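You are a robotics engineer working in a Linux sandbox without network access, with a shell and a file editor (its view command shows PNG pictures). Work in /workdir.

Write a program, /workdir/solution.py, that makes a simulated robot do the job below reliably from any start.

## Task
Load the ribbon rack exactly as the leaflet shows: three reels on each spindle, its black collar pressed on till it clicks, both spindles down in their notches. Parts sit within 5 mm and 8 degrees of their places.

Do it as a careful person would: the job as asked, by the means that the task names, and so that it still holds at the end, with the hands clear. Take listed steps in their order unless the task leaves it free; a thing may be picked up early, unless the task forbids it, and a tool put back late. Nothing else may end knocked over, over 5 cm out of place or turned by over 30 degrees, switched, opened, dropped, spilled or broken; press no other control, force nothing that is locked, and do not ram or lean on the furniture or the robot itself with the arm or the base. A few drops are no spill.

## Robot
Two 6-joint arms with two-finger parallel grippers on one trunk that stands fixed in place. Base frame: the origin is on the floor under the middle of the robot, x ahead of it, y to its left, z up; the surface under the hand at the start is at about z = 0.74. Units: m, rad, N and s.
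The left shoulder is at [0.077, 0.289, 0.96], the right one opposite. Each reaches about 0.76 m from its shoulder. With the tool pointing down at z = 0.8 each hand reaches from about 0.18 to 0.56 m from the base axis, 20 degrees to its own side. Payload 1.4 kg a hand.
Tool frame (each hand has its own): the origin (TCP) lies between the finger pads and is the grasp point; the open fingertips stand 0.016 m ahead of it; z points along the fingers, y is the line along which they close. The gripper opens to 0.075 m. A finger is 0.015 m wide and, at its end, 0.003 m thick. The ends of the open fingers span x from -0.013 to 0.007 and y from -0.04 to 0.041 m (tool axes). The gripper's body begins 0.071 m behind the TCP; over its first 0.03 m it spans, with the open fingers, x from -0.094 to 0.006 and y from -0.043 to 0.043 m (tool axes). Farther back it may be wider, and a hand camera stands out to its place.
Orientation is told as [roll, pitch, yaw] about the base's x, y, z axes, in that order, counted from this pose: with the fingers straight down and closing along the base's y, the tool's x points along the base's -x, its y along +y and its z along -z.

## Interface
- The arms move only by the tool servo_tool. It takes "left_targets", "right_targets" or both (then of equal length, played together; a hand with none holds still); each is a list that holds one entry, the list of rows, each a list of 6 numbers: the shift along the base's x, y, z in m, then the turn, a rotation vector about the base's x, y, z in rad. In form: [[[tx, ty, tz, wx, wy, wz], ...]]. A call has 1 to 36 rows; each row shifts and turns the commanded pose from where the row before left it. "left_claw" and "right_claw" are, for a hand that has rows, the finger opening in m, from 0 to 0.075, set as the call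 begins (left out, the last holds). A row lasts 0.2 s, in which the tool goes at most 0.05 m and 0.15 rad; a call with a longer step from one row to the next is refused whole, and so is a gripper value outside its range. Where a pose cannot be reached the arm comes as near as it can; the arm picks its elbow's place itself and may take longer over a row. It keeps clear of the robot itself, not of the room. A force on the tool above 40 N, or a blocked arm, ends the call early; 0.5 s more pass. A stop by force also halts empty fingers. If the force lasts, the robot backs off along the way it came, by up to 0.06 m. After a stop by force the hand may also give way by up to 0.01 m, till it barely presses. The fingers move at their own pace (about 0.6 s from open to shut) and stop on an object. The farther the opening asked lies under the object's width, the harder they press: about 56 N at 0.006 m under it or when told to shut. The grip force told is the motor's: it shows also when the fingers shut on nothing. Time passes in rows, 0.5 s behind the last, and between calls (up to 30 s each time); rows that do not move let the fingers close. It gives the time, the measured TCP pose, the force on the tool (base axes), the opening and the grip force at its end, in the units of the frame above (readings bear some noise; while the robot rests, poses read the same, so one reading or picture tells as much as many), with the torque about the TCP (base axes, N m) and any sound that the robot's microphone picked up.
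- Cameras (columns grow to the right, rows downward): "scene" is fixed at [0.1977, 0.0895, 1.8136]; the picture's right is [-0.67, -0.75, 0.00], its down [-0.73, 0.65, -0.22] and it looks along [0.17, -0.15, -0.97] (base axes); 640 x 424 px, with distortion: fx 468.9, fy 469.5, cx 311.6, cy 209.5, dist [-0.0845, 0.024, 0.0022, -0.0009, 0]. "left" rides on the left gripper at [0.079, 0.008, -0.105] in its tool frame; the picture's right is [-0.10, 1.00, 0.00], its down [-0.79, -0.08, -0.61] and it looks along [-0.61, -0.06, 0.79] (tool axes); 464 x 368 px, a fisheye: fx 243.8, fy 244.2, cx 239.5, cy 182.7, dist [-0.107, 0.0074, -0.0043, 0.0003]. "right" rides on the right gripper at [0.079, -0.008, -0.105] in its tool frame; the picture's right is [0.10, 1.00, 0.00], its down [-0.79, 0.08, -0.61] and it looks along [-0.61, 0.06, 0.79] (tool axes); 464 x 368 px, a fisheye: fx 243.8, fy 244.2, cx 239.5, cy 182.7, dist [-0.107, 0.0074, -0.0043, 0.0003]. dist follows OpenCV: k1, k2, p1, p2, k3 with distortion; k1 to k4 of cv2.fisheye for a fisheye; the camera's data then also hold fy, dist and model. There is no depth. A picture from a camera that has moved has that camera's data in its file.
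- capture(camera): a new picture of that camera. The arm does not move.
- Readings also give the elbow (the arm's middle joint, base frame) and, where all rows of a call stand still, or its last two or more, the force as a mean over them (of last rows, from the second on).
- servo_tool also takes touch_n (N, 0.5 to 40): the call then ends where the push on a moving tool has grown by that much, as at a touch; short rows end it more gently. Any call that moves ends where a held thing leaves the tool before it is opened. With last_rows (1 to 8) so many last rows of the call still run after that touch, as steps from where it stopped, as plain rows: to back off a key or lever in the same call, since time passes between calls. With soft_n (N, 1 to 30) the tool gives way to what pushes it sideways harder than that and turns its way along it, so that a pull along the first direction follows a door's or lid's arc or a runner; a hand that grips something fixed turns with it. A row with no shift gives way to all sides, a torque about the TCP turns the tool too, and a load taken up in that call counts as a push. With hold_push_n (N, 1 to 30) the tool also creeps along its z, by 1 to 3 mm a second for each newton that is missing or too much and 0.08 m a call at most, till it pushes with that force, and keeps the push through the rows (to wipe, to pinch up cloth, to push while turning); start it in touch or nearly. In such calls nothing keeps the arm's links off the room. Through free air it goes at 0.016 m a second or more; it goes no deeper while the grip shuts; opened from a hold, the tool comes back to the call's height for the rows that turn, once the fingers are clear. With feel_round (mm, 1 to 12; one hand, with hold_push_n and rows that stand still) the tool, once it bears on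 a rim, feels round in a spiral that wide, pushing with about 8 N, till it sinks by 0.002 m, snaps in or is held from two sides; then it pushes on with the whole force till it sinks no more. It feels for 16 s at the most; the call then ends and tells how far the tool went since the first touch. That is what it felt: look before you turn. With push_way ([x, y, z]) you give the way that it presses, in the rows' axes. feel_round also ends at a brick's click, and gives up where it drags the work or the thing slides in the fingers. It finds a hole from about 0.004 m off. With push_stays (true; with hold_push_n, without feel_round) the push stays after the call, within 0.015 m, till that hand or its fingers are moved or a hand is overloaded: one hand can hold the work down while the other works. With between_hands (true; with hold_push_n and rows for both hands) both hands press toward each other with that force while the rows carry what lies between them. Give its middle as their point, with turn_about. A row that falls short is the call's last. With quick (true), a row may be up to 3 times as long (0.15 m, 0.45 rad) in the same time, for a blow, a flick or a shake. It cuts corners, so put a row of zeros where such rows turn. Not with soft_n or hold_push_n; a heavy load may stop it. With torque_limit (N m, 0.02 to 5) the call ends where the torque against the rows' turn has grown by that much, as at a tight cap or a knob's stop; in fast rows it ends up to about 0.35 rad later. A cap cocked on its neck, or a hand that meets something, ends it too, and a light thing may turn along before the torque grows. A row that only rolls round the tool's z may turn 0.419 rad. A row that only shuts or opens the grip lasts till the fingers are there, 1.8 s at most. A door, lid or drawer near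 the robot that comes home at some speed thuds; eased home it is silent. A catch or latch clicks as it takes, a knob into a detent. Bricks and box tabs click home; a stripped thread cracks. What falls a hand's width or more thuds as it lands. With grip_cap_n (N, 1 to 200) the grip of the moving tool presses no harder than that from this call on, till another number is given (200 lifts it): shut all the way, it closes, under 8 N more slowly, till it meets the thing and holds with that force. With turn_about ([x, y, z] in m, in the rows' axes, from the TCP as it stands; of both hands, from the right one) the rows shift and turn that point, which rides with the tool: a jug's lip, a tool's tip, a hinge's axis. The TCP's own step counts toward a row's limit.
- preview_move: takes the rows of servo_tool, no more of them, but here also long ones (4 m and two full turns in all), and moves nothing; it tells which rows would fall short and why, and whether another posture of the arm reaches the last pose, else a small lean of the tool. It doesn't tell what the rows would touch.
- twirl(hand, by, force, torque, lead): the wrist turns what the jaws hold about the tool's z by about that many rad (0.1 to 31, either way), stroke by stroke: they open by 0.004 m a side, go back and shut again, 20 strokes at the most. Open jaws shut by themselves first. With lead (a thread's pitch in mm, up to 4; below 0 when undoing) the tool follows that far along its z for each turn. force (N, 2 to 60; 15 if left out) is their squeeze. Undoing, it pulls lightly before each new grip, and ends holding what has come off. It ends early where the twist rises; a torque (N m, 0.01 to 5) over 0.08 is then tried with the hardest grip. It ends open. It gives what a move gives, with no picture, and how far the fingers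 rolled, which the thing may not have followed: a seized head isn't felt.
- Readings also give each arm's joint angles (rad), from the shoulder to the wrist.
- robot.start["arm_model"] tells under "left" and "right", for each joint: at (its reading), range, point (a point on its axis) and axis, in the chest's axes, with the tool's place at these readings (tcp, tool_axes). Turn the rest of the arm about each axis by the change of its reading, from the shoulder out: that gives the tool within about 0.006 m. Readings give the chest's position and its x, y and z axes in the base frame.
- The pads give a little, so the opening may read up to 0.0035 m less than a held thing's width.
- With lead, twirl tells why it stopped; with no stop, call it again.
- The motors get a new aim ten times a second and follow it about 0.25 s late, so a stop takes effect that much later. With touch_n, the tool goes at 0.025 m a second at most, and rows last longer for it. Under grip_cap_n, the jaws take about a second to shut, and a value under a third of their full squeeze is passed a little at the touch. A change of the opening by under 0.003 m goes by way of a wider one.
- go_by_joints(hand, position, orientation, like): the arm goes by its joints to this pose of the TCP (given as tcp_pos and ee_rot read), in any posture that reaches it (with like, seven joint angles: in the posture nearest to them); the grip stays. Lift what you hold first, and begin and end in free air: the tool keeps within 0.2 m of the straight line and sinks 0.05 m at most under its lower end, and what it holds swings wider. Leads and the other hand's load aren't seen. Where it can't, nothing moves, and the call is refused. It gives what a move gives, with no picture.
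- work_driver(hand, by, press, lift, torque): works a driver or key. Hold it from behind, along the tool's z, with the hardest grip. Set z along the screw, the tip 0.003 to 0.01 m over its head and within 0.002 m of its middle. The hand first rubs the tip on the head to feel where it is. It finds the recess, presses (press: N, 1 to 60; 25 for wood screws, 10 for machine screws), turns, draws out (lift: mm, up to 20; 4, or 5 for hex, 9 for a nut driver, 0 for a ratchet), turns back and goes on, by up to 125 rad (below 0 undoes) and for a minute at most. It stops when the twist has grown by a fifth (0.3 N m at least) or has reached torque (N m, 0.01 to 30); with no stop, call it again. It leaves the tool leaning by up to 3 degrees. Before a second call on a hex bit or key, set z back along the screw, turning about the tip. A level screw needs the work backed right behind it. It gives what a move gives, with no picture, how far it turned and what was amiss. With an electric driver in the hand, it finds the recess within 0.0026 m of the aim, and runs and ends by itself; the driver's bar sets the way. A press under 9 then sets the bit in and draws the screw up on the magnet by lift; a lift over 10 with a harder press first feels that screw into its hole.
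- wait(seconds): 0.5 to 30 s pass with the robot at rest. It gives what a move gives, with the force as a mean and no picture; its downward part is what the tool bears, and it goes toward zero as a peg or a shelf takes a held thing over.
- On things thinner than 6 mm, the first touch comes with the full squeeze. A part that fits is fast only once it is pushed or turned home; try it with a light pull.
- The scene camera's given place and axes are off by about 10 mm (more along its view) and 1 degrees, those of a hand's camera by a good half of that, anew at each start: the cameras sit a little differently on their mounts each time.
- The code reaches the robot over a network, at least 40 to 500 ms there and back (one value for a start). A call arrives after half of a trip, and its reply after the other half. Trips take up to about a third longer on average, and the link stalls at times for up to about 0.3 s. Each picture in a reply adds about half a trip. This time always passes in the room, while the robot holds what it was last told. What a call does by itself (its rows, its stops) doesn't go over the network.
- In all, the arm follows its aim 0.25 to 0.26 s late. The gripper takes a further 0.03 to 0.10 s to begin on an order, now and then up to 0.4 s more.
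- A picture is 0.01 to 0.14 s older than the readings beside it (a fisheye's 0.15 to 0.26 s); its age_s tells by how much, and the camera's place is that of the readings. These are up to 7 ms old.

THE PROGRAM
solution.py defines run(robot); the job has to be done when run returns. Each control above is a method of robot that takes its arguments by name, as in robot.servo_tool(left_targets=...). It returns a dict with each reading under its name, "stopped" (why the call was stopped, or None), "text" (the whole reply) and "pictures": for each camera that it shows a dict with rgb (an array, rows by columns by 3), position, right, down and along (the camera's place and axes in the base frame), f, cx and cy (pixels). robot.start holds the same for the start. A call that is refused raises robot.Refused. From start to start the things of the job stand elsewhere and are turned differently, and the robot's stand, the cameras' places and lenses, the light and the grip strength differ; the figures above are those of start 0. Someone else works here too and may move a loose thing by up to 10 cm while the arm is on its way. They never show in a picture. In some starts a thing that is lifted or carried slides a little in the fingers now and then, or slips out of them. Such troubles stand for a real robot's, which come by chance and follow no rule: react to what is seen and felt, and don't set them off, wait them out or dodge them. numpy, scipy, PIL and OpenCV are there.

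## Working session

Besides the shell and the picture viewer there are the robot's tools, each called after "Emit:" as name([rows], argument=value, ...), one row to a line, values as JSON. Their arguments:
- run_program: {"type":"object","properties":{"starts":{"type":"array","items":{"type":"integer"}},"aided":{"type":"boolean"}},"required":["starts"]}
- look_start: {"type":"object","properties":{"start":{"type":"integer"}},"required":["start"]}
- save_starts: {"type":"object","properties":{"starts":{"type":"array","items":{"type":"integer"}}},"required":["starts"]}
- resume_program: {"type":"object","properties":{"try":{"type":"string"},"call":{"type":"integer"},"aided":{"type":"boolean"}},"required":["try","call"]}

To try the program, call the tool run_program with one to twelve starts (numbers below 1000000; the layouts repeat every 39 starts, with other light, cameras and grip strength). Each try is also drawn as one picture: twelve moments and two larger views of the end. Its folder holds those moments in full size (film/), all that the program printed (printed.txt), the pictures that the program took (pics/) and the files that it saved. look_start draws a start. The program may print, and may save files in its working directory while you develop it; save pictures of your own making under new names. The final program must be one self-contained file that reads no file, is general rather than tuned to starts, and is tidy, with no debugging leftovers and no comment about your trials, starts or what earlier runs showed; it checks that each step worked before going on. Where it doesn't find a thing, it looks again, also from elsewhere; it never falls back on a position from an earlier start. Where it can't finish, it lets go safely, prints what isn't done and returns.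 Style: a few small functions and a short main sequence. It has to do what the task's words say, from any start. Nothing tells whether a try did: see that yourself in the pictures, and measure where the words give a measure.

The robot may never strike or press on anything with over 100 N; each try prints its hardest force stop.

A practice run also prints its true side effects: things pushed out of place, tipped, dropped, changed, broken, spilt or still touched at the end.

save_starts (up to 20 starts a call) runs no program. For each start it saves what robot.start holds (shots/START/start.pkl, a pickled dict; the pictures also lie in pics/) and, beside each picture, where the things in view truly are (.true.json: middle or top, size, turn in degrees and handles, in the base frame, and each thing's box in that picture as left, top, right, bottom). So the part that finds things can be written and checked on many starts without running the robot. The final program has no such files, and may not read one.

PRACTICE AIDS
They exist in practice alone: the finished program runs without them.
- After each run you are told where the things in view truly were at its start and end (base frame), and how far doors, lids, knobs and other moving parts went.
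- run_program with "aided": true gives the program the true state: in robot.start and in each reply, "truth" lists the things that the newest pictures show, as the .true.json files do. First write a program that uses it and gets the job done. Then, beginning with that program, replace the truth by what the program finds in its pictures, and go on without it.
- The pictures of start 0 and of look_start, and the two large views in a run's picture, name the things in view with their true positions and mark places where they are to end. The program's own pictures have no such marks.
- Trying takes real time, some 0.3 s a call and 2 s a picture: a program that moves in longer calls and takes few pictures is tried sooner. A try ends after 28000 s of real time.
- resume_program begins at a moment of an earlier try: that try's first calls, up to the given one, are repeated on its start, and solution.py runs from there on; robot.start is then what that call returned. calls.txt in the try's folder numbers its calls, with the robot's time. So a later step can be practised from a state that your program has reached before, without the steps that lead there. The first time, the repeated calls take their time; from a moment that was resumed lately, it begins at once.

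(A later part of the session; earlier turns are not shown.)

Emit:
run_program(starts=[59,60,61,62,63,64,65,66,67,68,69,70], aided=true)

```text
start 59: the program ran to its end; ended at 728 s after 513 calls; force stops 0; side effects: none; picture: runs/018_start59/film.png
truly, at the start (base frame, m): wooden spindle middle [0.609, 0.327, 0.804], turned -93.0 degrees; red ribbon reel middle [0.617, -0.225, 0.751], turned 7.0 degrees; white ribbon reel middle [0.489, 0.405, 0.76], turned 171.0 degrees; green ribbon reel middle [0.36, 0.408, 0.76], turned 77.0 degrees; wooden spindle middle [0.57, -0.142, 0.813], turned -10.0 degrees; blue ribbon reel middle [0.335, -0.092, 0.76], turned -15.0 degrees; yellow ribbon reel middle [0.506, 0.318, 0.76], turned 61.0 degrees; pink ribbon reel middle [0.478, -0.119, 0.76], turned 133.0 degrees; black collar middle [0.433, 0.309, 0.755], turned -173.0 degrees; black collar middle [0.302, 0.146, 0.755], turned 30.0 degrees; ribbon rack middle [0.46, 0.085, 0.796], turned -90.0 degrees; ribbon project board middle [0.44, 0.085, 0.754], turned -90.0 degrees
truly, at the end (base frame, m): wooden spindle middle [0.5, 0.087, 0.831], turned 0.0 degrees; red ribbon reel middle [0.42, 0.107, 0.804], turned -180.0 degrees; white ribbon reel middle [0.42, 0.085, 0.804], turned -180.0 degrees; green ribbon reel middle [0.42, 0.063, 0.804], turned 180.0 degrees; wooden spindle middle [0.42, 0.084, 0.805], turned -180.0 degrees; blue ribbon reel middle [0.5, 0.109, 0.83], turned 179.0 degrees; yellow ribbon reel middle [0.5, 0.087, 0.83], turned 179.0 degrees; pink ribbon reel middle [0.499, 0.064, 0.83], turned 180.0 degrees; black collar middle [0.499, 0.046, 0.831], turned 0.0 degrees; black collar middle [0.42, 0.044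, 0.805], turned -180.0 degrees
Traceback (most recent call last):
  File "/workdir/dev/rec.py", line 16, in run
    try: main(r)
         ~~~~^^^
  File "solution.py", line 1529, in run
    say('END',r['time'],'rss',resource.getrusage(0).ru_maxrss//1000,'cpu %.0f'%time.process_time())
              ~^^^^^^^^
KeyError: 'time'

start 60: the program ran to its end; ended at 710 s after 437 calls; force stops 0; side effects: none; picture: runs/018_start60/film.png
truly, at the start (base frame, m): wooden spindle middle [0.425, 0.217, 0.813], turned -32.0 degrees; red ribbon reel middle [0.504, -0.213, 0.76], turned -46.0 degrees; white ribbon reel middle [0.355, 0.38, 0.759], turned -73.0 degrees; green ribbon reel middle [0.297, 0.272, 0.76], turned -174.0 degrees; wooden spindle middle [0.567, -0.057, 0.813], turned -174.0 degrees; blue ribbon reel middle [0.412, -0.269, 0.76], turned 116.0 degrees; yellow ribbon reel middle [0.479, 0.34, 0.76], turned -62.0 degrees; pink ribbon reel middle [0.588, -0.144, 0.76], turned 88.0 degrees; black collar middle [0.535, 0.155, 0.755], turned -173.0 degrees; black collar middle [0.283, -0.198, 0.752], turned -177.0 degrees; ribbon rack middle [0.46, 0.035, 0.796], turned -90.0 degrees; ribbon project board middle [0.44, 0.035, 0.754], turned -90.0 degrees
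truly, at the end (base frame, m): wooden spindle middle [0.5, 0.036, 0.831], turned -180.0 degrees; red ribbon reel middle [0.42, 0.059, 0.804], turned -180.0 degrees; white ribbon reel middle [0.42, 0.036, 0.804], turned 0.0 degrees; green ribbon reel middle [0.421, 0.013, 0.804], turned 0.0 degrees; wooden spindle middle [0.42, 0.036, 0.805], turned 0.0 degrees; blue ribbon reel middle [0.5, 0.059, 0.83], turned 0.0 degrees; yellow ribbon reel middle [0.5, 0.036, 0.83], turned 180.0 degrees; pink ribbon reel middle [0.5, 0.014, 0.83], turned -3.0 degrees; black collar middle [0.5, -0.004, 0.831], turned 180.0 degrees; black collar middle [0.42, -0.004, 0.805], turned -180.0 degrees
Traceback (most recent call last):
  File "/workdir/dev/rec.py", line 16, in run
    try: main(r)
         ~~~~^^^
  File "solution.py", line 1529, in run
    say('END',r['time'],'rss',resource.getrusage(0).ru_maxrss//1000,'cpu %.0f'%time.process_time())
              ~^^^^^^^^
KeyError: 'time'

start 61: the program ran to its end; ended at 690 s after 425 calls; force stops 0; side effects: ribbon reel yellow is still touched; ribbon reel pink is still touched; picture: runs/018_start61/film.png
truly, at the start (base frame, m): wooden spindle middle [0.551, 0.285, 0.813], turned 25.0 degrees; red ribbon reel middle [0.501, -0.312, 0.751], turned -126.0 degrees; white ribbon reel middle [0.637, 0.221, 0.76], turned -96.0 degrees; green ribbon reel middle [0.482, 0.405, 0.76], turned -54.0 degrees; wooden spindle middle [0.359, 0.027, 0.813], turned 112.0 degrees; blue ribbon reel middle [0.369, -0.227, 0.76], turned 148.0 degrees; yellow ribbon reel middle [0.358, 0.342, 0.76], turned -98.0 degrees; pink ribbon reel middle [0.632, -0.049, 0.76], turned -26.0 degrees; black collar middle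 [0.434, 0.21, 0.755], turned 59.0 degrees; black collar middle [0.388, -0.121, 0.755], turned 7.0 degrees; ribbon rack middle [0.51, 0.085, 0.796], turned -90.0 degrees; ribbon project board middle [0.49, 0.085, 0.754], turned -90.0 degrees
truly, at the end (base frame, m): wooden spindle middle [0.549, 0.087, 0.885], turned 179.0 degrees; red ribbon reel middle [0.47, 0.108, 0.804], turned -180.0 degrees; white ribbon reel middle [0.47, 0.084, 0.804], turned 0.0 degrees; green ribbon reel middle [0.47, 0.062, 0.804], turned 0.0 degrees; wooden spindle middle [0.47, 0.085, 0.805], turned 0.0 degrees; blue ribbon reel middle [0.549, 0.11, 0.884], turned -1.0 degrees; yellow ribbon reel middle [0.549, 0.087, 0.886], turned -1.0 degrees; pink ribbon reel middle [0.548, 0.065, 0.886], turned 179.0 degrees; black collar middle [0.548, 0.047, 0.886], turned 178.0 degrees; black collar middle [0.47, 0.045, 0.805], turned 180.0 degrees; ribbon rack middle [0.51, 0.085, 0.796], turned -90.0 degrees; ribbon project board middle [0.49, 0.085, 0.754], turned -90.0 degrees; ribbon leaflet middle [0.798, 0.109, 0.873], turned -88.0 degrees
Traceback (most recent call last):
  File "/workdir/dev/rec.py", line 16, in run
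    try: main(r)
         ~~~~^^^
  File "solution.py", line 1529, in run
    say('END',r['time'],'rss',resource.getrusage(0).ru_maxrss//1000,'cpu %.0f'%time.process_time())
              ~^^^^^^^^
KeyError: 'time'

start 62: the program ran to its end; ended at 860 s after 575 calls; force stops 0; side effects: none; picture: runs/018_start62/film.png
truly, at the start (base frame, m): wooden spindle middle [0.646, -0.135, 0.804], turned -89.0 degrees; red ribbon reel middle [0.606, -0.333, 0.76], turned -52.0 degrees; white ribbon reel middle [0.57, 0.221, 0.76], turned -84.0 degrees; green ribbon reel middle [0.463, 0.262, 0.76], turned 86.0 degrees; wooden spindle middle [0.453, -0.309, 0.813], turned -29.0 degrees; blue ribbon reel middle [0.349, -0.246, 0.76], turned 116.0 degrees; yellow ribbon reel middle [0.527, 0.135, 0.76], turned 16.0 degrees; pink ribbon reel middle [0.522, -0.461, 0.751], turned -34.0 degrees; black collar middle [0.665, 0.192, 0.746], turned -82.0 degrees; black collar middle [0.569, -0.247, 0.755], turned 177.0 degrees
truly, at the end (base frame, m): wooden spindle middle [0.552, -0.064, 0.831], turned -180.0 degrees; red ribbon reel middle [0.471, -0.041, 0.804], turned 180.0 degrees; white ribbon reel middle [0.471, -0.064, 0.804], turned 180.0 degrees; green ribbon reel middle [0.471, -0.087, 0.804], turned 0.0 degrees; wooden spindle middle [0.471, -0.064, 0.805], turned 180.0 degrees; blue ribbon reel middle [0.552, -0.041, 0.83], turned 0.0 degrees; yellow ribbon reel middle [0.552, -0.064, 0.83], turned 180.0 degrees; pink ribbon reel middle [0.552, -0.087, 0.83], turned 180.0 degrees; black collar middle [0.552, -0.104, 0.831], turned 0.0 degrees; black collar middle [0.471, -0.104, 0.805], turned 180.0 degrees
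Traceback (most recent call last):
  File "/workdir/dev/rec.py", line 16, in run
    try: main(r)
         ~~~~^^^
  File "solution.py", line 1529, in run
    say('END',r['time'],'rss',resource.getrusage(0).ru_maxrss//1000,'cpu %.0f'%time.process_time())
              ~^^^^^^^^
KeyError: 'time'

start 63: the program ran to its end; ended at 172 s after 103 calls; force stops 0; side effects: none; picture: runs/018_start63/film.png
truly, at the start (base frame, m): wooden spindle middle [0.356, -0.119, 0.814], turned -94.0 degrees; red ribbon reel middle [0.463, -0.214, 0.76], turned -132.0 degrees; white ribbon reel middle [0.304, 0.244, 0.76], turned 171.0 degrees; green ribbon reel middle [0.219, 0.013, 0.76], turned 137.0 degrees; wooden spindle middle [0.342, -0.325, 0.804], turned -32.0 degrees; blue ribbon reel middle [0.21, -0.237, 0.76], turned 149.0 degrees; yellow ribbon reel middle [0.438, 0.171, 0.76], turned -8.0 degrees; pink ribbon reel middle [0.472, -0.12, 0.76], turned -43.0 degrees; black collar middle [0.221, 0.353, 0.755], turned 110.0 degrees; black collar middle [0.225, -0.334, 0.746], turned 166.0 degrees; ribbon rack middle [0.36, 0.035, 0.796], turned -90.0 degrees; ribbon project board middle [0.34, 0.035, 0.754], turned -90.0 degrees; ribbon leaflet middle [0.658, 0.033, 0.873], turned -91.0 degrees
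truly, at the end (base frame, m): wooden spindle middle [0.405, -0.173, 0.761], turned -145.0 degrees; red ribbon reel middle [0.34, -0.101, 0.791], turned -102.0 degrees; white ribbon reel middle [0.341, -0.1, 0.813], turned 103.0 degrees; green ribbon reel middle [0.219, 0.013, 0.76], turned 137.0 degrees; wooden spindle middle [0.34, -0.1, 0.814], turned 56.0 degrees; blue ribbon reel middle [0.21, -0.237, 0.76], turned 149.0 degrees; yellow ribbon reel middle [0.438, 0.171, 0.76], turned -8.0 degrees; pink ribbon reel middle [0.472, -0.12, 0.76], turned -43.0 degrees; black collar middle [0.221, 0.353, 0.755], turned 110.0 degrees; black collar middle [0.225, -0.334, 0.746], turned 166.0 degrees; ribbon rack middle [0.36, 0.035, 0.796], turned -90.0 degrees; ribbon project board middle [0.34, 0.035, 0.754], turned -90.0 degrees
Traceback (most recent call last):
  File "/workdir/dev/rec.py", line 16, in run
    try: main(r)
         ~~~~^^^
  File "solution.py", line 1529, in run
    say('END',r['time'],'rss',resource.getrusage(0).ru_maxrss//1000,'cpu %.0f'%time.process_time())
              ~^^^^^^^^
KeyError: 'time'

start 64: the program ran to its end; ended at 61 s after 28 calls; force stops 0; side effects: none; picture: runs/018_start64/film.png
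truly, at the start (base frame, m): wooden spindle middle [0.213, 0.099, 0.813], turned -64.0 degrees; red ribbon reel middle [0.256, -0.412, 0.758], turned -65.0 degrees; white ribbon reel middle [0.238, 0.219, 0.76], turned -4.0 degrees; green ribbon reel middle [0.349, 0.19, 0.76], turned 8.0 degrees; wooden spindle middle [0.454, -0.275, 0.813], turned -156.0 degrees; blue ribbon reel middle [0.385, -0.337, 0.76], turned 162.0 degrees; yellow ribbon reel middle [0.42, 0.042, 0.76], turned -105.0 degrees; pink ribbon reel middle [0.211, -0.092, 0.76], turned 109.0 degrees; black collar middle [0.287, 0.122, 0.755], turned -19.0 degrees; black collar middle [0.501, -0.027, 0.751], turned -69.0 degrees; ribbon rack middle [0.36, -0.065, 0.796], turned -90.0 degrees; ribbon project board middle [0.34, -0.065, 0.754], turned -90.0 degrees; ribbon leaflet middle [0.644, -0.016, 0.873], turned -87.0 degrees
truly, at the end (base frame, m): wooden spindle middle [0.213, 0.099, 0.813], turned -64.0 degrees; red ribbon reel middle [0.256, -0.412, 0.758], turned -65.0 degrees; white ribbon reel middle [0.238, 0.219, 0.76], turned -4.0 degrees; green ribbon reel middle [0.349, 0.19, 0.76], turned 8.0 degrees; wooden spindle middle [0.454, -0.275, 0.813], turned -156.0 degrees; blue ribbon reel middle [0.385, -0.337, 0.76], turned 162.0 degrees; yellow ribbon reel middle [0.42, 0.042, 0.76], turned -105.0 degrees; pink ribbon reel middle [0.211, -0.092, 0.76], turned 109.0 degrees; black collar middle [0.287, 0.122, 0.755], turned -19.0 degrees; black collar middle [0.501, -0.027, 0.751], turned -69.0 degrees; ribbon rack middle [0.36, -0.065, 0.796], turned -90.0 degrees; ribbon project board middle [0.34, -0.065, 0.754], turned -90.0 degrees
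Traceback (most recent call last):
  File "/workdir/dev/rec.py", line 16, in run
    try: main(r)
         ~~~~^^^
  File "solution.py", line 1529, in run
    say('END',r['time'],'rss',resource.getrusage(0).ru_maxrss//1000,'cpu %.0f'%time.process_time())
              ~^^^^^^^^
KeyError: 'time'

start 65: the program ran to its end; ended at 126 s after 53 calls; force stops 0; side effects: none; picture: runs/018_start65/film.png
truly, at the start (base frame, m): wooden spindle middle [0.23, 0.02, 0.813], turned -35.0 degrees; red ribbon reel middle [0.339, -0.16, 0.76], turned 63.0 degrees; white ribbon reel middle [0.333, 0.418, 0.76], turned -19.0 degrees; green ribbon reel middle [0.331, 0.32, 0.76], turned 2.0 degrees; wooden spindle middle [0.387, -0.075, 0.813], turned 25.0 degrees; blue ribbon reel middle [0.468, -0.082, 0.76], turned 141.0 degrees; yellow ribbon reel middle [0.487, 0.198, 0.76], turned 105.0 degrees; pink ribbon reel middle [0.222, -0.231, 0.76], turned -79.0 degrees; black collar middle [0.26, 0.421, 0.755], turned -40.0 degrees; black collar middle [0.225, -0.077, 0.755], turned 170.0 degrees; ribbon rack middle [0.36, 0.085, 0.796], turned -90.0 degrees; ribbon project board middle [0.34, 0.085, 0.754], turned -90.0 degrees; ribbon leaflet middle [0.663, 0.152, 0.873], turned -93.0 degrees
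truly, at the end (base frame, m): wooden spindle middle [0.23, 0.02, 0.813], turned -35.0 degrees; red ribbon reel middle [0.361, -0.111, 0.76], turned 63.0 degrees; white ribbon reel middle [0.333, 0.418, 0.76], turned -19.0 degrees; green ribbon reel middle [0.331, 0.32, 0.76], turned 2.0 degrees; wooden spindle middle [0.34, -0.05, 0.814], turned 36.0 degrees; blue ribbon reel middle [0.468, -0.082, 0.76], turned 141.0 degrees; yellow ribbon reel middle [0.487, 0.198, 0.76], turned 105.0 degrees; pink ribbon reel middle [0.222, -0.231, 0.76], turned -79.0 degrees; black collar middle [0.26, 0.421, 0.755], turned -40.0 degrees; black collar middle [0.225, -0.077, 0.755], turned 170.0 degrees; ribbon rack middle [0.36, 0.085, 0.796], turned -90.0 degrees; ribbon project board middle [0.34, 0.085, 0.754], turned -90.0 degrees
Traceback (most recent call last):
  File "/workdir/dev/rec.py", line 16, in run
    try: main(r)
         ~~~~^^^
  File "solution.py", line 1529, in run
    say('END',r['time'],'rss',resource.getrusage(0).ru_maxrss//1000,'cpu %.0f'%time.process_time())
              ~^^^^^^^^
KeyError: 'time'

start 66: the program ran to its end; ended at 335 s after 214 calls; force stops 0; side effects: none; picture: runs/018_start66/film.png
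truly, at the start (base frame, m): wooden spindle middle [0.53, 0.012, 0.813], turned 95.0 degrees; red ribbon reel middle [0.281, -0.346, 0.76], turned 57.0 degrees; white ribbon reel middle [0.368, 0.238, 0.76], turned 100.0 degrees; green ribbon reel middle [0.348, 0.384, 0.751], turned 87.0 degrees; wooden spindle middle [0.255, 0.141, 0.813], turned 164.0 degrees; blue ribbon reel middle [0.41, -0.322, 0.76], turned -25.0 degrees; yellow ribbon reel middle [0.255, 0.217, 0.76], turned -154.0 degrees; pink ribbon reel middle [0.563, -0.363, 0.756], turned -9.0 degrees; black collar middle [0.273, -0.14, 0.755], turned -70.0 degrees; black collar middle [0.522, -0.177, 0.755], turned 77.0 degrees; ribbon rack middle [0.41, -0.015, 0.796], turned -90.0 degrees; ribbon project board middle [0.39, -0.015, 0.754], turned -90.0 degrees
truly, at the end (base frame, m): wooden spindle middle [0.39, -0.15, 0.814], turned 79.0 degrees; red ribbon reel middle [0.39, -0.15, 0.791], turned 121.0 degrees; white ribbon reel middle [0.39, -0.151, 0.813], turned -164.0 degrees; green ribbon reel middle [0.348, 0.384, 0.751], turned 87.0 degrees; wooden spindle middle [0.255, 0.141, 0.813], turned 164.0 degrees; blue ribbon reel middle [0.41, -0.322, 0.76], turned -25.0 degrees; yellow ribbon reel middle [0.255, 0.217, 0.76], turned -154.0 degrees; pink ribbon reel middle [0.563, -0.363, 0.756], turned -9.0 degrees; black collar middle [0.273, -0.14, 0.755], turned -70.0 degrees; black collar middle [0.522, -0.177, 0.755], turned 77.0 degrees; ribbon rack middle [0.41, -0.015, 0.796], turned -90.0 degrees; ribbon project board middle [0.39, -0.015, 0.754], turned -90.0 degrees; ribbon leaflet middle [0.725, -0.039, 0.873], turned -90.0 degrees
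Traceback (most recent call last):
  File "/workdir/dev/rec.py", line 16, in run
    try: main(r)
         ~~~~^^^
  File "solution.py", line 1529, in run
    say('END',r['time'],'rss',resource.getrusage(0).ru_maxrss//1000,'cpu %.0f'%time.process_time())
              ~^^^^^^^^
KeyError: 'time'

start 67: the program ran to its end; ended at 1429 s after 621 calls; force stops 0; side effects: ribbon spindle0 on the floor; ribbon reel blue on the floor; ribbon reel yellow on the floor; ribbon reel pink on the floor; ribbon collar1 on the floor; picture: runs/018_start67/film.png
truly, at the start (base frame, m): wooden spindle middle [0.313, 0.106, 0.813], turned -90.0 degrees; red ribbon reel middle [0.417, -0.253, 0.76], turned 36.0 degrees; white ribbon reel middle [0.324, 0.32, 0.76], turned -70.0 degrees; green ribbon reel middle [0.441, 0.299, 0.76], turned -50.0 degrees; wooden spindle middle [0.319, -0.07, 0.813], turned -11.0 degrees; blue ribbon reel middle [0.484, -0.112, 0.76], turned -178.0 degrees; yellow ribbon reel middle [0.54, 0.378, 0.76], turned -73.0 degrees; pink ribbon reel middle [0.567, -0.031, 0.76], turned -112.0 degrees; black collar middle [0.301, 0.033, 0.755], turned 103.0 degrees; black collar middle [0.498, -0.262, 0.752], turned 77.0 degrees; ribbon rack middle [0.46, 0.085, 0.796], turned -90.0 degrees; ribbon project board middle [0.44, 0.085, 0.754], turned -90.0 degrees
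truly, at the end (base frame, m): red ribbon reel middle [0.421, 0.11, 0.804], turned 180.0 degrees; white ribbon reel middle [0.421, 0.088, 0.804], turned 0.0 degrees; green ribbon reel middle [0.421, 0.064, 0.804], turned 180.0 degrees; wooden spindle middle [0.421, 0.087, 0.805], turned -180.0 degrees; black collar middle [0.421, 0.047, 0.805], turned 0.0 degrees; ribbon rack middle [0.46, 0.085, 0.796], turned -90.0 degrees; ribbon project board middle [0.44, 0.085, 0.754], turned -90.0 degrees
Traceback (most recent call last):
  File "/workdir/dev/rec.py", line 16, in run
    try: main(r)
         ~~~~^^^
  File "solution.py", line 1529, in run
    say('END',r['time'],'rss',resource.getrusage(0).ru_maxrss//1000,'cpu %.0f'%time.process_time())
              ~^^^^^^^^
KeyError: 'time'

start 68: the program ran to its end; ended at 152 s after 93 calls; force stops 0; side effects: none; picture: runs/018_start68/film.png
truly, at the start (base frame, m): wooden spindle middle [0.255, 0.381, 0.804], turned 91.0 degrees; red ribbon reel middle [0.227, -0.114, 0.76], turned -160.0 degrees; white ribbon reel middle [0.467, 0.161, 0.76], turned 121.0 degrees; green ribbon reel middle [0.205, 0.057, 0.76], turned 141.0 degrees; wooden spindle middle [0.496, -0.057, 0.804], turned 65.0 degrees; blue ribbon reel middle [0.446, -0.141, 0.76], turned -105.0 degrees; yellow ribbon reel middle [0.336, 0.35, 0.76], turned 137.0 degrees; pink ribbon reel middle [0.511, -0.278, 0.756], turned 151.0 degrees; black collar middle [0.222, 0.222, 0.755], turned -166.0 degrees; black collar middle [0.234, -0.271, 0.755], turned -164.0 degrees; ribbon rack middle [0.36, 0.035, 0.796], turned -90.0 degrees; ribbon project board middle [0.34, 0.035, 0.754], turned -90.0 degrees
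truly, at the end (base frame, m): wooden spindle middle [0.255, 0.381, 0.804], turned 91.0 degrees; red ribbon reel middle [0.34, -0.101, 0.791], turned -170.0 degrees; white ribbon reel middle [0.34, -0.101, 0.813], turned 92.0 degrees; green ribbon reel middle [0.205, 0.057, 0.76], turned 141.0 degrees; wooden spindle middle [0.34, -0.1, 0.814], turned 65.0 degrees; blue ribbon reel middle [0.446, -0.141, 0.76], turned -105.0 degrees; yellow ribbon reel middle [0.336, 0.35, 0.76], turned 137.0 degrees; pink ribbon reel middle [0.511, -0.278, 0.756], turned 151.0 degrees; black collar middle [0.222, 0.222, 0.755], turned -166.0 degrees; black collar middle [0.234, -0.271, 0.755], turned -164.0 degrees; ribbon project board middle [0.34, 0.035, 0.754], turned -90.0 degrees; ribbon rack middle [0.36, 0.035, 0.796], turned -90.0 degrees
Traceback (most recent call last):
  File "/workdir/dev/rec.py", line 16, in run
    try: main(r)
         ~~~~^^^
  File "solution.py", line 1529, in run
    say('END',r['time'],'rss',resource.getrusage(0).ru_maxrss//1000,'cpu %.0f'%time.process_time())
              ~^^^^^^^^
KeyError: 'time'

start 69: the program ran to its end; ended at 129 s after 76 calls; force stops 0; side effects: none; picture: runs/018_start69/film.png
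truly, at the start (base frame, m): wooden spindle middle [0.378, 0.355, 0.813], turned -84.0 degrees; red ribbon reel middle [0.454, -0.172, 0.76], turned 151.0 degrees; white ribbon reel middle [0.201, 0.136, 0.76], turned -55.0 degrees; green ribbon reel middle [0.286, 0.355, 0.76], turned 116.0 degrees; wooden spindle middle [0.419, -0.089, 0.813], turned -135.0 degrees; blue ribbon reel middle [0.432, -0.28, 0.756], turned -118.0 degrees; yellow ribbon reel middle [0.474, 0.344, 0.76], turned -132.0 degrees; pink ribbon reel middle [0.277, -0.265, 0.758], turned 2.0 degrees; black collar middle [0.218, 0.261, 0.755], turned 14.0 degrees; black collar middle [0.234, -0.19, 0.755], turned -133.0 degrees; ribbon rack middle [0.36, 0.085, 0.796], turned -90.0 degrees; ribbon project board middle [0.34, 0.085, 0.754], turned -90.0 degrees
truly, at the end (base frame, m): wooden spindle middle [0.378, 0.355, 0.813], turned -84.0 degrees; red ribbon reel middle [0.339, -0.05, 0.791], turned 175.0 degrees; white ribbon reel middle [0.201, 0.136, 0.76], turned -55.0 degrees; green ribbon reel middle [0.286, 0.355, 0.76], turned 116.0 degrees; wooden spindle middle [0.34, -0.05, 0.814], turned -121.0 degrees; blue ribbon reel middle [0.432, -0.28, 0.756], turned -118.0 degrees; yellow ribbon reel middle [0.474, 0.344, 0.76], turned -132.0 degrees; pink ribbon reel middle [0.277, -0.265, 0.758], turned 2.0 degrees; black collar middle [0.218, 0.261, 0.755], turned 14.0 degrees; black collar middle [0.234, -0.19, 0.755], turned -133.0 degrees; ribbon project board middle [0.34, 0.085, 0.754], turned -90.0 degrees; ribbon rack middle [0.36, 0.085, 0.796], turned -90.0 degrees; ribbon leaflet middle [0.642, 0.068, 0.873], turned -91.0 degrees
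Traceback (most recent call last):
  File "/workdir/dev/rec.py", line 16, in run
    try: main(r)
         ~~~~^^^
  File "solution.py", line 1529, in run
    say('END',r['time'],'rss',resource.getrusage(0).ru_maxrss//1000,'cpu %.0f'%time.process_time())
              ~^^^^^^^^
KeyError: 'time'

start 70: the program ran to its end; ended at 59 s after 33 calls; force stops 0; side effects: none; picture: runs/018_start70/film.png
truly, at the start (base frame, m): wooden spindle middle [0.486, 0.052, 0.813], turned -121.0 degrees; red ribbon reel middle [0.487, -0.352, 0.76], turned 174.0 degrees; white ribbon reel middle [0.214, 0.113, 0.76], turned -144.0 degrees; green ribbon reel middle [0.274, 0.011, 0.76], turned -20.0 degrees; wooden spindle middle [0.214, -0.402, 0.813], turned 7.0 degrees; blue ribbon reel middle [0.296, -0.39, 0.76], turned 45.0 degrees; yellow ribbon reel middle [0.393, 0.177, 0.76], turned -118.0 degrees; pink ribbon reel middle [0.435, -0.49, 0.751], turned 3.0 degrees; black collar middle [0.203, -0.23, 0.755], turned -72.0 degrees; black collar middle [0.361, -0.306, 0.755], turned 130.0 degrees; ribbon rack middle [0.36, -0.115, 0.796], turned -90.0 degrees; ribbon project board middle [0.34, -0.115, 0.754], turned -90.0 degrees; ribbon leaflet middle [0.677, -0.094, 0.873], turned -101.0 degrees
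truly, at the end (base frame, m): wooden spindle middle [0.486, 0.052, 0.813], turned -121.0 degrees; red ribbon reel middle [0.487, -0.352, 0.76], turned 174.0 degrees; white ribbon reel middle [0.214, 0.113, 0.76], turned -144.0 degrees; green ribbon reel middle [0.274, 0.011, 0.76], turned -20.0 degrees; wooden spindle middle [0.214, -0.402, 0.813], turned 7.0 degrees; blue ribbon reel middle [0.296, -0.39, 0.76], turned 45.0 degrees; yellow ribbon reel middle [0.393, 0.177, 0.76], turned -118.0 degrees; pink ribbon reel middle [0.435, -0.49, 0.751], turned 3.0 degrees; black collar middle [0.203, -0.23, 0.755], turned -72.0 degrees; black collar middle [0.361, -0.306, 0.755], turned 130.0 degrees; ribbon project board middle [0.34, -0.115, 0.754], turned -90.0 degrees; ribbon rack middle [0.36, -0.115, 0.796], turned -90.0 degrees
Traceback (most recent call last):
  File "/workdir/dev/rec.py", line 16, in run
    try: main(r)
         ~~~~^^^
  File "solution.py", line 1529, in run
    say('END',r['time'],'rss',resource.getrusage(0).ru_maxrss//1000,'cpu %.0f'%time.process_time())
              ~^^^^^^^^
KeyError: 'time'
```

```bash
cd /workdir; tail -12 /tmp/mon.txt; python3 dev/sum.py "018*"
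```

```text
21:51:35
Mem:            3987         523        3512          13         149        3463
 21:51:35 up  4:14,  0 users,  load average: 0.64, 0.49, 0.55
21:52:35
Mem:            3987         522        3513          13         149        3464
 21:52:35 up  4:15,  0 users,  load average: 0.60, 0.50, 0.55
21:53:35
Mem:            3987         524        3513          13         147        3462
 21:53:35 up  4:16,  0 users,  load average: 0.39, 0.45, 0.53
21:54:35
Mem:            3987         524        3512          13         148        3462
 21:54:35 up  4:17,  0 users,  load average: 0.38, 0.44, 0.53
== 018_start59 layout 20  | 512   728s      travel r [-175.6 -552.   247.7] lag [-3.9  2.   2.2] F [ 0.8 -0.4 -0.2] | takes 15 | long rims [('wh', 35, 'FAIL'), ('co', 28, 'FAIL'), ('sp', 30, 'FAIL'), ('bl', 26, 'FAIL'), ('co', 32, 'FAIL'), ('co', 10), ('sp', 9)] heard ['snap', 'snap']
    406   580s the collar part sits askew in the fingers.
== 018_start60 layout 21  | 436   710s      travel r [-174.9 -490.6  250.6] lag [-2.6 -1.7  1.3] F [ 1.5 -0.2  0.9] | takes 20 | long rims [('re', 9), ('gr', 31, 'FAIL'), ('gr', 28)] heard ['snap', 'snap']
    371   602s the collar part is not where it was.
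    374   606s the collar part is not where it was.
    375   608s SEEK collar
    386   627s the collar part sits askew in the fingers.
== 018_start61 layout 22 BAD spindle:55 blue:54 yellow:56 pink:56 collar:56 |  | takes 17 | long rims [('gr', 20), ('gr', 28, 'FAIL'), ('sp', 24, 'FAIL')] heard ['snap', 'snap']
    424   690s the spindle part does not go down.
    424   690s the right arm does not reach.
    424   690s the right arm does not reach.
    424   690s the right arm does not reach.
    424   690s the right arm does not reach.
    424   690s the right arm does not reach.
    424   690s the right arm does not reach.
    424   690s the right arm does not reach.
    424   690s the right arm does not reach.
   y", line 1394, in persist / recover(cell) / ~~~~~~~^^^^^^ / File "solution.py", line 1460, in <lambda> / new=lambda *a,**k: f(old,*a,**k) / ~^^^^^^^^^^^^ / File "solution.py", line 1511, in _ / if D['n']>int(open('/workdir/dev/maxset.txt').read()): raise KeyError('dev limit') / ^^^^^^^^^^^^^^^^^^^^^^^^^^^ / KeyError: 'dev limit'
== 018_start62 layout 23  | 574   860s      travel r [-227.6 -380.6  245.8] lag [-2.  -0.2  8. ] F [ 2.  -0.4  1.1] | takes 18 | long rims [('wh', 11), ('gr', 28, 'FAIL'), ('sp', 36), ('co', 31, 'FAIL'), ('co', 30, 'FAIL'), ('co', 12)] heard ['snap', 'snap']
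    314   475s the spindle part does not go down.
    331   500s the spindle part does not go down.
== 018_start63 layout 24 BAD spindle:137 red:161 white:138 green:110 collar:348 spindle:149 blue:358 yellow:157 pink:167 collar:383 |  | takes 12 | long rims [] heard []
     93   162s the hand does not get round the green part.
     94   165s row 1 steps farther than a row can; nothing moved.
     94   165s row 1 steps farther than a row can; nothing moved.
     94   165s row 1 steps farther than a row can; nothing moved.
     94   165s row 1 steps farther than a row can; nothing moved.
     94   165s row 1 steps farther than a row can; nothing moved.
     94   165s row 1 steps farther than a row can; nothing moved.
     94   165s row 1 steps farther than a row can; nothing moved.
     94   165s row 1 steps farther than a row can; nothing moved.
   y", line 1394, in persist / recover(cell) / ~~~~~~~^^^^^^ / File "solution.py", line 1460, in <lambda> / new=lambda *a,**k: f(old,*a,**k) / ~^^^^^^^^^^^^ / File "solution.py", line 1511, in _ / if D['n']>int(open('/workdir/dev/maxset.txt').read()): raise KeyError('dev limit') / ^^^^^^^^^^^^^^^^^^^^^^^^^^^ / KeyError: 'dev limit'
== 018_start64 layout 25 BAD spindle:195 red:379 white:298 green:282 collar:204 spindle:218 blue:304 yellow:129 pink:202 collar:150 |  | takes 0 | long rims [] heard []
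     18    39s SEEK collar
     19    50s the right arm fell short.
     19    50s SEEK collar
     20    51s the right arm fell short.
     20    51s SEEK collar
     21    52s the right arm fell short.
     21    52s SEEK collar
     22    54s the right arm fell short.
     22    54s SEEK collar
     23    55s the right arm fell short.
     23    55s SEEK collar
     24    57s the right arm fell short.
     24    57s SEEK collar
     25    58s the right arm fell short.
     25    58s SEEK collar
     26    59s the right arm fell short.
     26    59s SEEK collar
     27    60s the right arm fell short.
   y", line 1394, in persist / recover(cell) / ~~~~~~~^^^^^^ / File "solution.py", line 1460, in <lambda> / new=lambda *a,**k: f(old,*a,**k) / ~^^^^^^^^^^^^ / File "solution.py", line 1511, in _ / if D['n']>int(open('/workdir/dev/maxset.txt').read()): raise KeyError('dev limit') / ^^^^^^^^^^^^^^^^^^^^^^^^^^^ / KeyError: 'dev limit'
== 018_start65 layout 26 BAD spindle:112 red:228 white:335 green:261 collar:163 spindle:149 blue:214 yellow:158 pink:351 collar:227 |  | takes 2 | long rims [('sp', 9)] heard []
     49    92s the red part is not in the fingers.
     50    93s SEEK red
     52    95s no hand gets the red part to its place.
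     52    95s no hand gets the red part to its place.
     52    95s no hand gets the red part to its place.
     52    95s no hand gets the red part to its place.
     52    95s no hand gets the red part to its place.
     52    95s no hand gets the red part to its place.
     52    95s no hand gets the red part to its place.
     52    95s no hand gets the red part to its place.
   y", line 1394, in persist / recover(cell) / ~~~~~~~^^^^^^ / File "solution.py", line 1460, in <lambda> / new=lambda *a,**k: f(old,*a,**k) / ~^^^^^^^^^^^^ / File "solution.py", line 1511, in _ / if D['n']>int(open('/workdir/dev/maxset.txt').read()): raise KeyError('dev limit') / ^^^^^^^^^^^^^^^^^^^^^^^^^^^ / KeyError: 'dev limit'
== 018_start66 layout 27 BAD spindle:137 red:160 white:139 green:424 collar:138 spindle:149 blue:340 yellow:310 pink:353 collar:161 |  | takes 5 | long rims [('re', 32, 'FAIL'), ('re', 31, 'FAIL'), ('re', 15), ('re', 21)] heard []
     18    30s SEEK red
     26    48s SEEK blue
     28    51s SEEK pink
     50    90s the red part is not where it was.
    213   304s no hand gets the green part to its place.
    213   304s no hand gets the green part to its place.
    213   304s no hand gets the green part to its place.
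    213   304s no hand gets the green part to its place.
    213   304s no hand gets the green part to its place.
    213   304s no hand gets the green part to its place.
    213   304s no hand gets the green part to its place.
    213   304s no hand gets the green part to its place.
   y", line 1394, in persist / recover(cell) / ~~~~~~~^^^^^^ / File "solution.py", line 1460, in <lambda> / new=lambda *a,**k: f(old,*a,**k) / ~^^^^^^^^^^^^ / File "solution.py", line 1511, in _ / if D['n']>int(open('/workdir/dev/maxset.txt').read()): raise KeyError('dev limit') / ^^^^^^^^^^^^^^^^^^^^^^^^^^^ / KeyError: 'dev limit'
== 018_start67 layout 28 BAD spindle:83 blue:9000 yellow:9000 pink:9000 collar:83 |  | takes 17 | long rims [('sp', 25, 'FAIL'), ('re', 11), ('wh', 30, 'FAIL'), ('wh', 32, 'FAIL'), ('sp', 9), ('pi', 18)] heard ['snap', 'snap', 'thud, thud, thud, thud']
    185   299s the white part does not go down.
    285   476s the spindle part is not where it was.
    332   560s the yellow part sits askew in the fingers.
    462   780s the spindle part sits askew in the fingers.
    465   798s the spindle part is not in the fingers.
    466   799s SEEK spindle
    506   952s the spindle part is nowhere to be seen.
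    506   952s SEEK spindle
    546  1118s the spindle part is nowhere to be seen.
    546  1118s SEEK spindle
    584  1276s the spindle part is nowhere to be seen.
    584  1276s SEEK spindle
    620  1424s the spindle part is nowhere to be seen.
   y", line 1394, in persist / recover(cell) / ~~~~~~~^^^^^^ / File "solution.py", line 1460, in <lambda> / new=lambda *a,**k: f(old,*a,**k) / ~^^^^^^^^^^^^ / File "solution.py", line 1511, in _ / if D['n']>int(open('/workdir/dev/maxset.txt').read()): raise KeyError('dev limit') / ^^^^^^^^^^^^^^^^^^^^^^^^^^^ / KeyError: 'dev limit'
== 018_start68 layout 29 BAD spindle:137 red:161 white:139 green:131 collar:252 spindle:149 blue:217 yellow:328 pink:321 collar:298 |  | takes 12 | long rims [] heard []
     38    68s the red part is not where it was.
     41    72s the red part is not where it was.
     86   141s the right arm fell short.
     87   144s the right arm fell short.
     88   146s the right arm fell short.
     89   147s the right arm fell short.
     90   149s the right arm fell short.
     91   150s the right arm fell short.
     92   151s the right arm fell short.
   y", line 1394, in persist / recover(cell) / ~~~~~~~^^^^^^ / File "solution.py", line 1460, in <lambda> / new=lambda *a,**k: f(old,*a,**k) / ~^^^^^^^^^^^^ / File "solution.py", line 1511, in _ / if D['n']>int(open('/workdir/dev/maxset.txt').read()): raise KeyError('dev limit') / ^^^^^^^^^^^^^^^^^^^^^^^^^^^ / KeyError: 'dev limit'
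== 018_start69 layout 30 BAD spindle:137 red:160 white:137 green:297 collar:244 spindle:149 blue:397 yellow:278 pink:358 collar:292 |  | takes 11 | long rims [] heard []
     59   107s the left arm fell short.
     61   110s the left arm fell short.
     63   113s the left arm fell short.
     65   115s the left arm fell short.
     67   118s the left arm fell short.
     69   121s the left arm fell short.
     71   124s the left arm fell short.
     73   126s the left arm fell short.
     75   129s the left arm fell short.
   y", line 1394, in persist / recover(cell) / ~~~~~~~^^^^^^ / File "solution.py", line 1460, in <lambda> / new=lambda *a,**k: f(old,*a,**k) / ~^^^^^^^^^^^^ / File "solution.py", line 1511, in _ / if D['n']>int(open('/workdir/dev/maxset.txt').read()): raise KeyError('dev limit') / ^^^^^^^^^^^^^^^^^^^^^^^^^^^ / KeyError: 'dev limit'
== 018_start70 layout 31 BAD spindle:235 red:313 white:254 green:161 collar:148 spindle:188 blue:324 yellow:300 pink:364 collar:174 |  | takes 9 | long rims [] heard []
     24    51s the hand does not get round the spindle part.
     24    51s row 1 steps farther than a row can; nothing moved.
     24    51s row 1 steps farther than a row can; nothing moved.
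     24    51s row 1 steps farther than a row can; nothing moved.
     24    51s row 1 steps farther than a row can; nothing moved.
     24    51s row 1 steps farther than a row can; nothing moved.
     24    51s row 1 steps farther than a row can; nothing moved.
     24    51s row 1 steps farther than a row can; nothing moved.
     24    51s row 1 steps farther than a row can; nothing moved.
   y", line 1394, in persist / recover(cell) / ~~~~~~~^^^^^^ / File "solution.py", line 1460, in <lambda> / new=lambda *a,**k: f(old,*a,**k) / ~^^^^^^^^^^^^ / File "solution.py", line 1511, in _ / if D['n']>int(open('/workdir/dev/maxset.txt').read()): raise KeyError('dev limit') / ^^^^^^^^^^^^^^^^^^^^^^^^^^^ / KeyError: 'dev limit'
```

```bash
cd /workdir; ls; ls src dev runs; wc -l src/*
```

```text
bak
dev
pics
runs
shots
solution.py
src
start0
view
dev:
__pycache__
armerr.py
build.py
cam.py
common.py
crop.py
dims.py
dry.py
edge.py
fake.py
fing.py
fit0.py
fit1.py
grip.pkl
harness.py
ik.py
kin.py
lib.py
log.py
map.py
maxset.txt
meas.py
mont.py
ov.py
poses004.pkl
poses004b.pkl
rackfit.py
rec.py
show.py
startviews.py
sum.py
t_arm.py
t_col.py
t_find.py
t_fit.py
t_hand.py
t_lag.py
t_lag2.py
t_lag3.py
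t_leaf.py
t_mount.py
t_mount2.py
t_plan.py
t_pres.py
t_stiff.py
t_surv.py
t_why.py
x1.py
x2.py
x3.py
x4.py
x5.py
x6.py
x_base.py
x_survey.py

runs:
003_start0
004_start0
005_start9
006_start0
007_start0
008_start0
009_start0
010_start0
011_start0
012_start0
013_start0
014_start0
015_start0
016_start41
016_start42
016_start43
016_start44
016_start45
016_start46
017_start47
017_start48
017_start49
017_start50
017_start51
017_start52
017_start53
017_start54
017_start55
017_start56
017_start57
017_start58
018_start59
018_start60
018_start61
018_start62
018_start63
018_start64
018_start65
018_start66
018_start67
018_start68
018_start69
018_start70

src:
01_geometry.py
02_view.py
03_board.py
04_gripper.py
05_parts.py
06_find.py
07_arm.py
08_cell.py
09_plan.py
10_skills.py
  124 src/01_geometry.py
  148 src/02_view.py
  128 src/03_board.py
   66 src/04_gripper.py
   94 src/05_parts.py
  118 src/06_find.py
  225 src/07_arm.py
  101 src/08_cell.py
  199 src/09_plan.py
  242 src/10_skills.py
 1445 total
```

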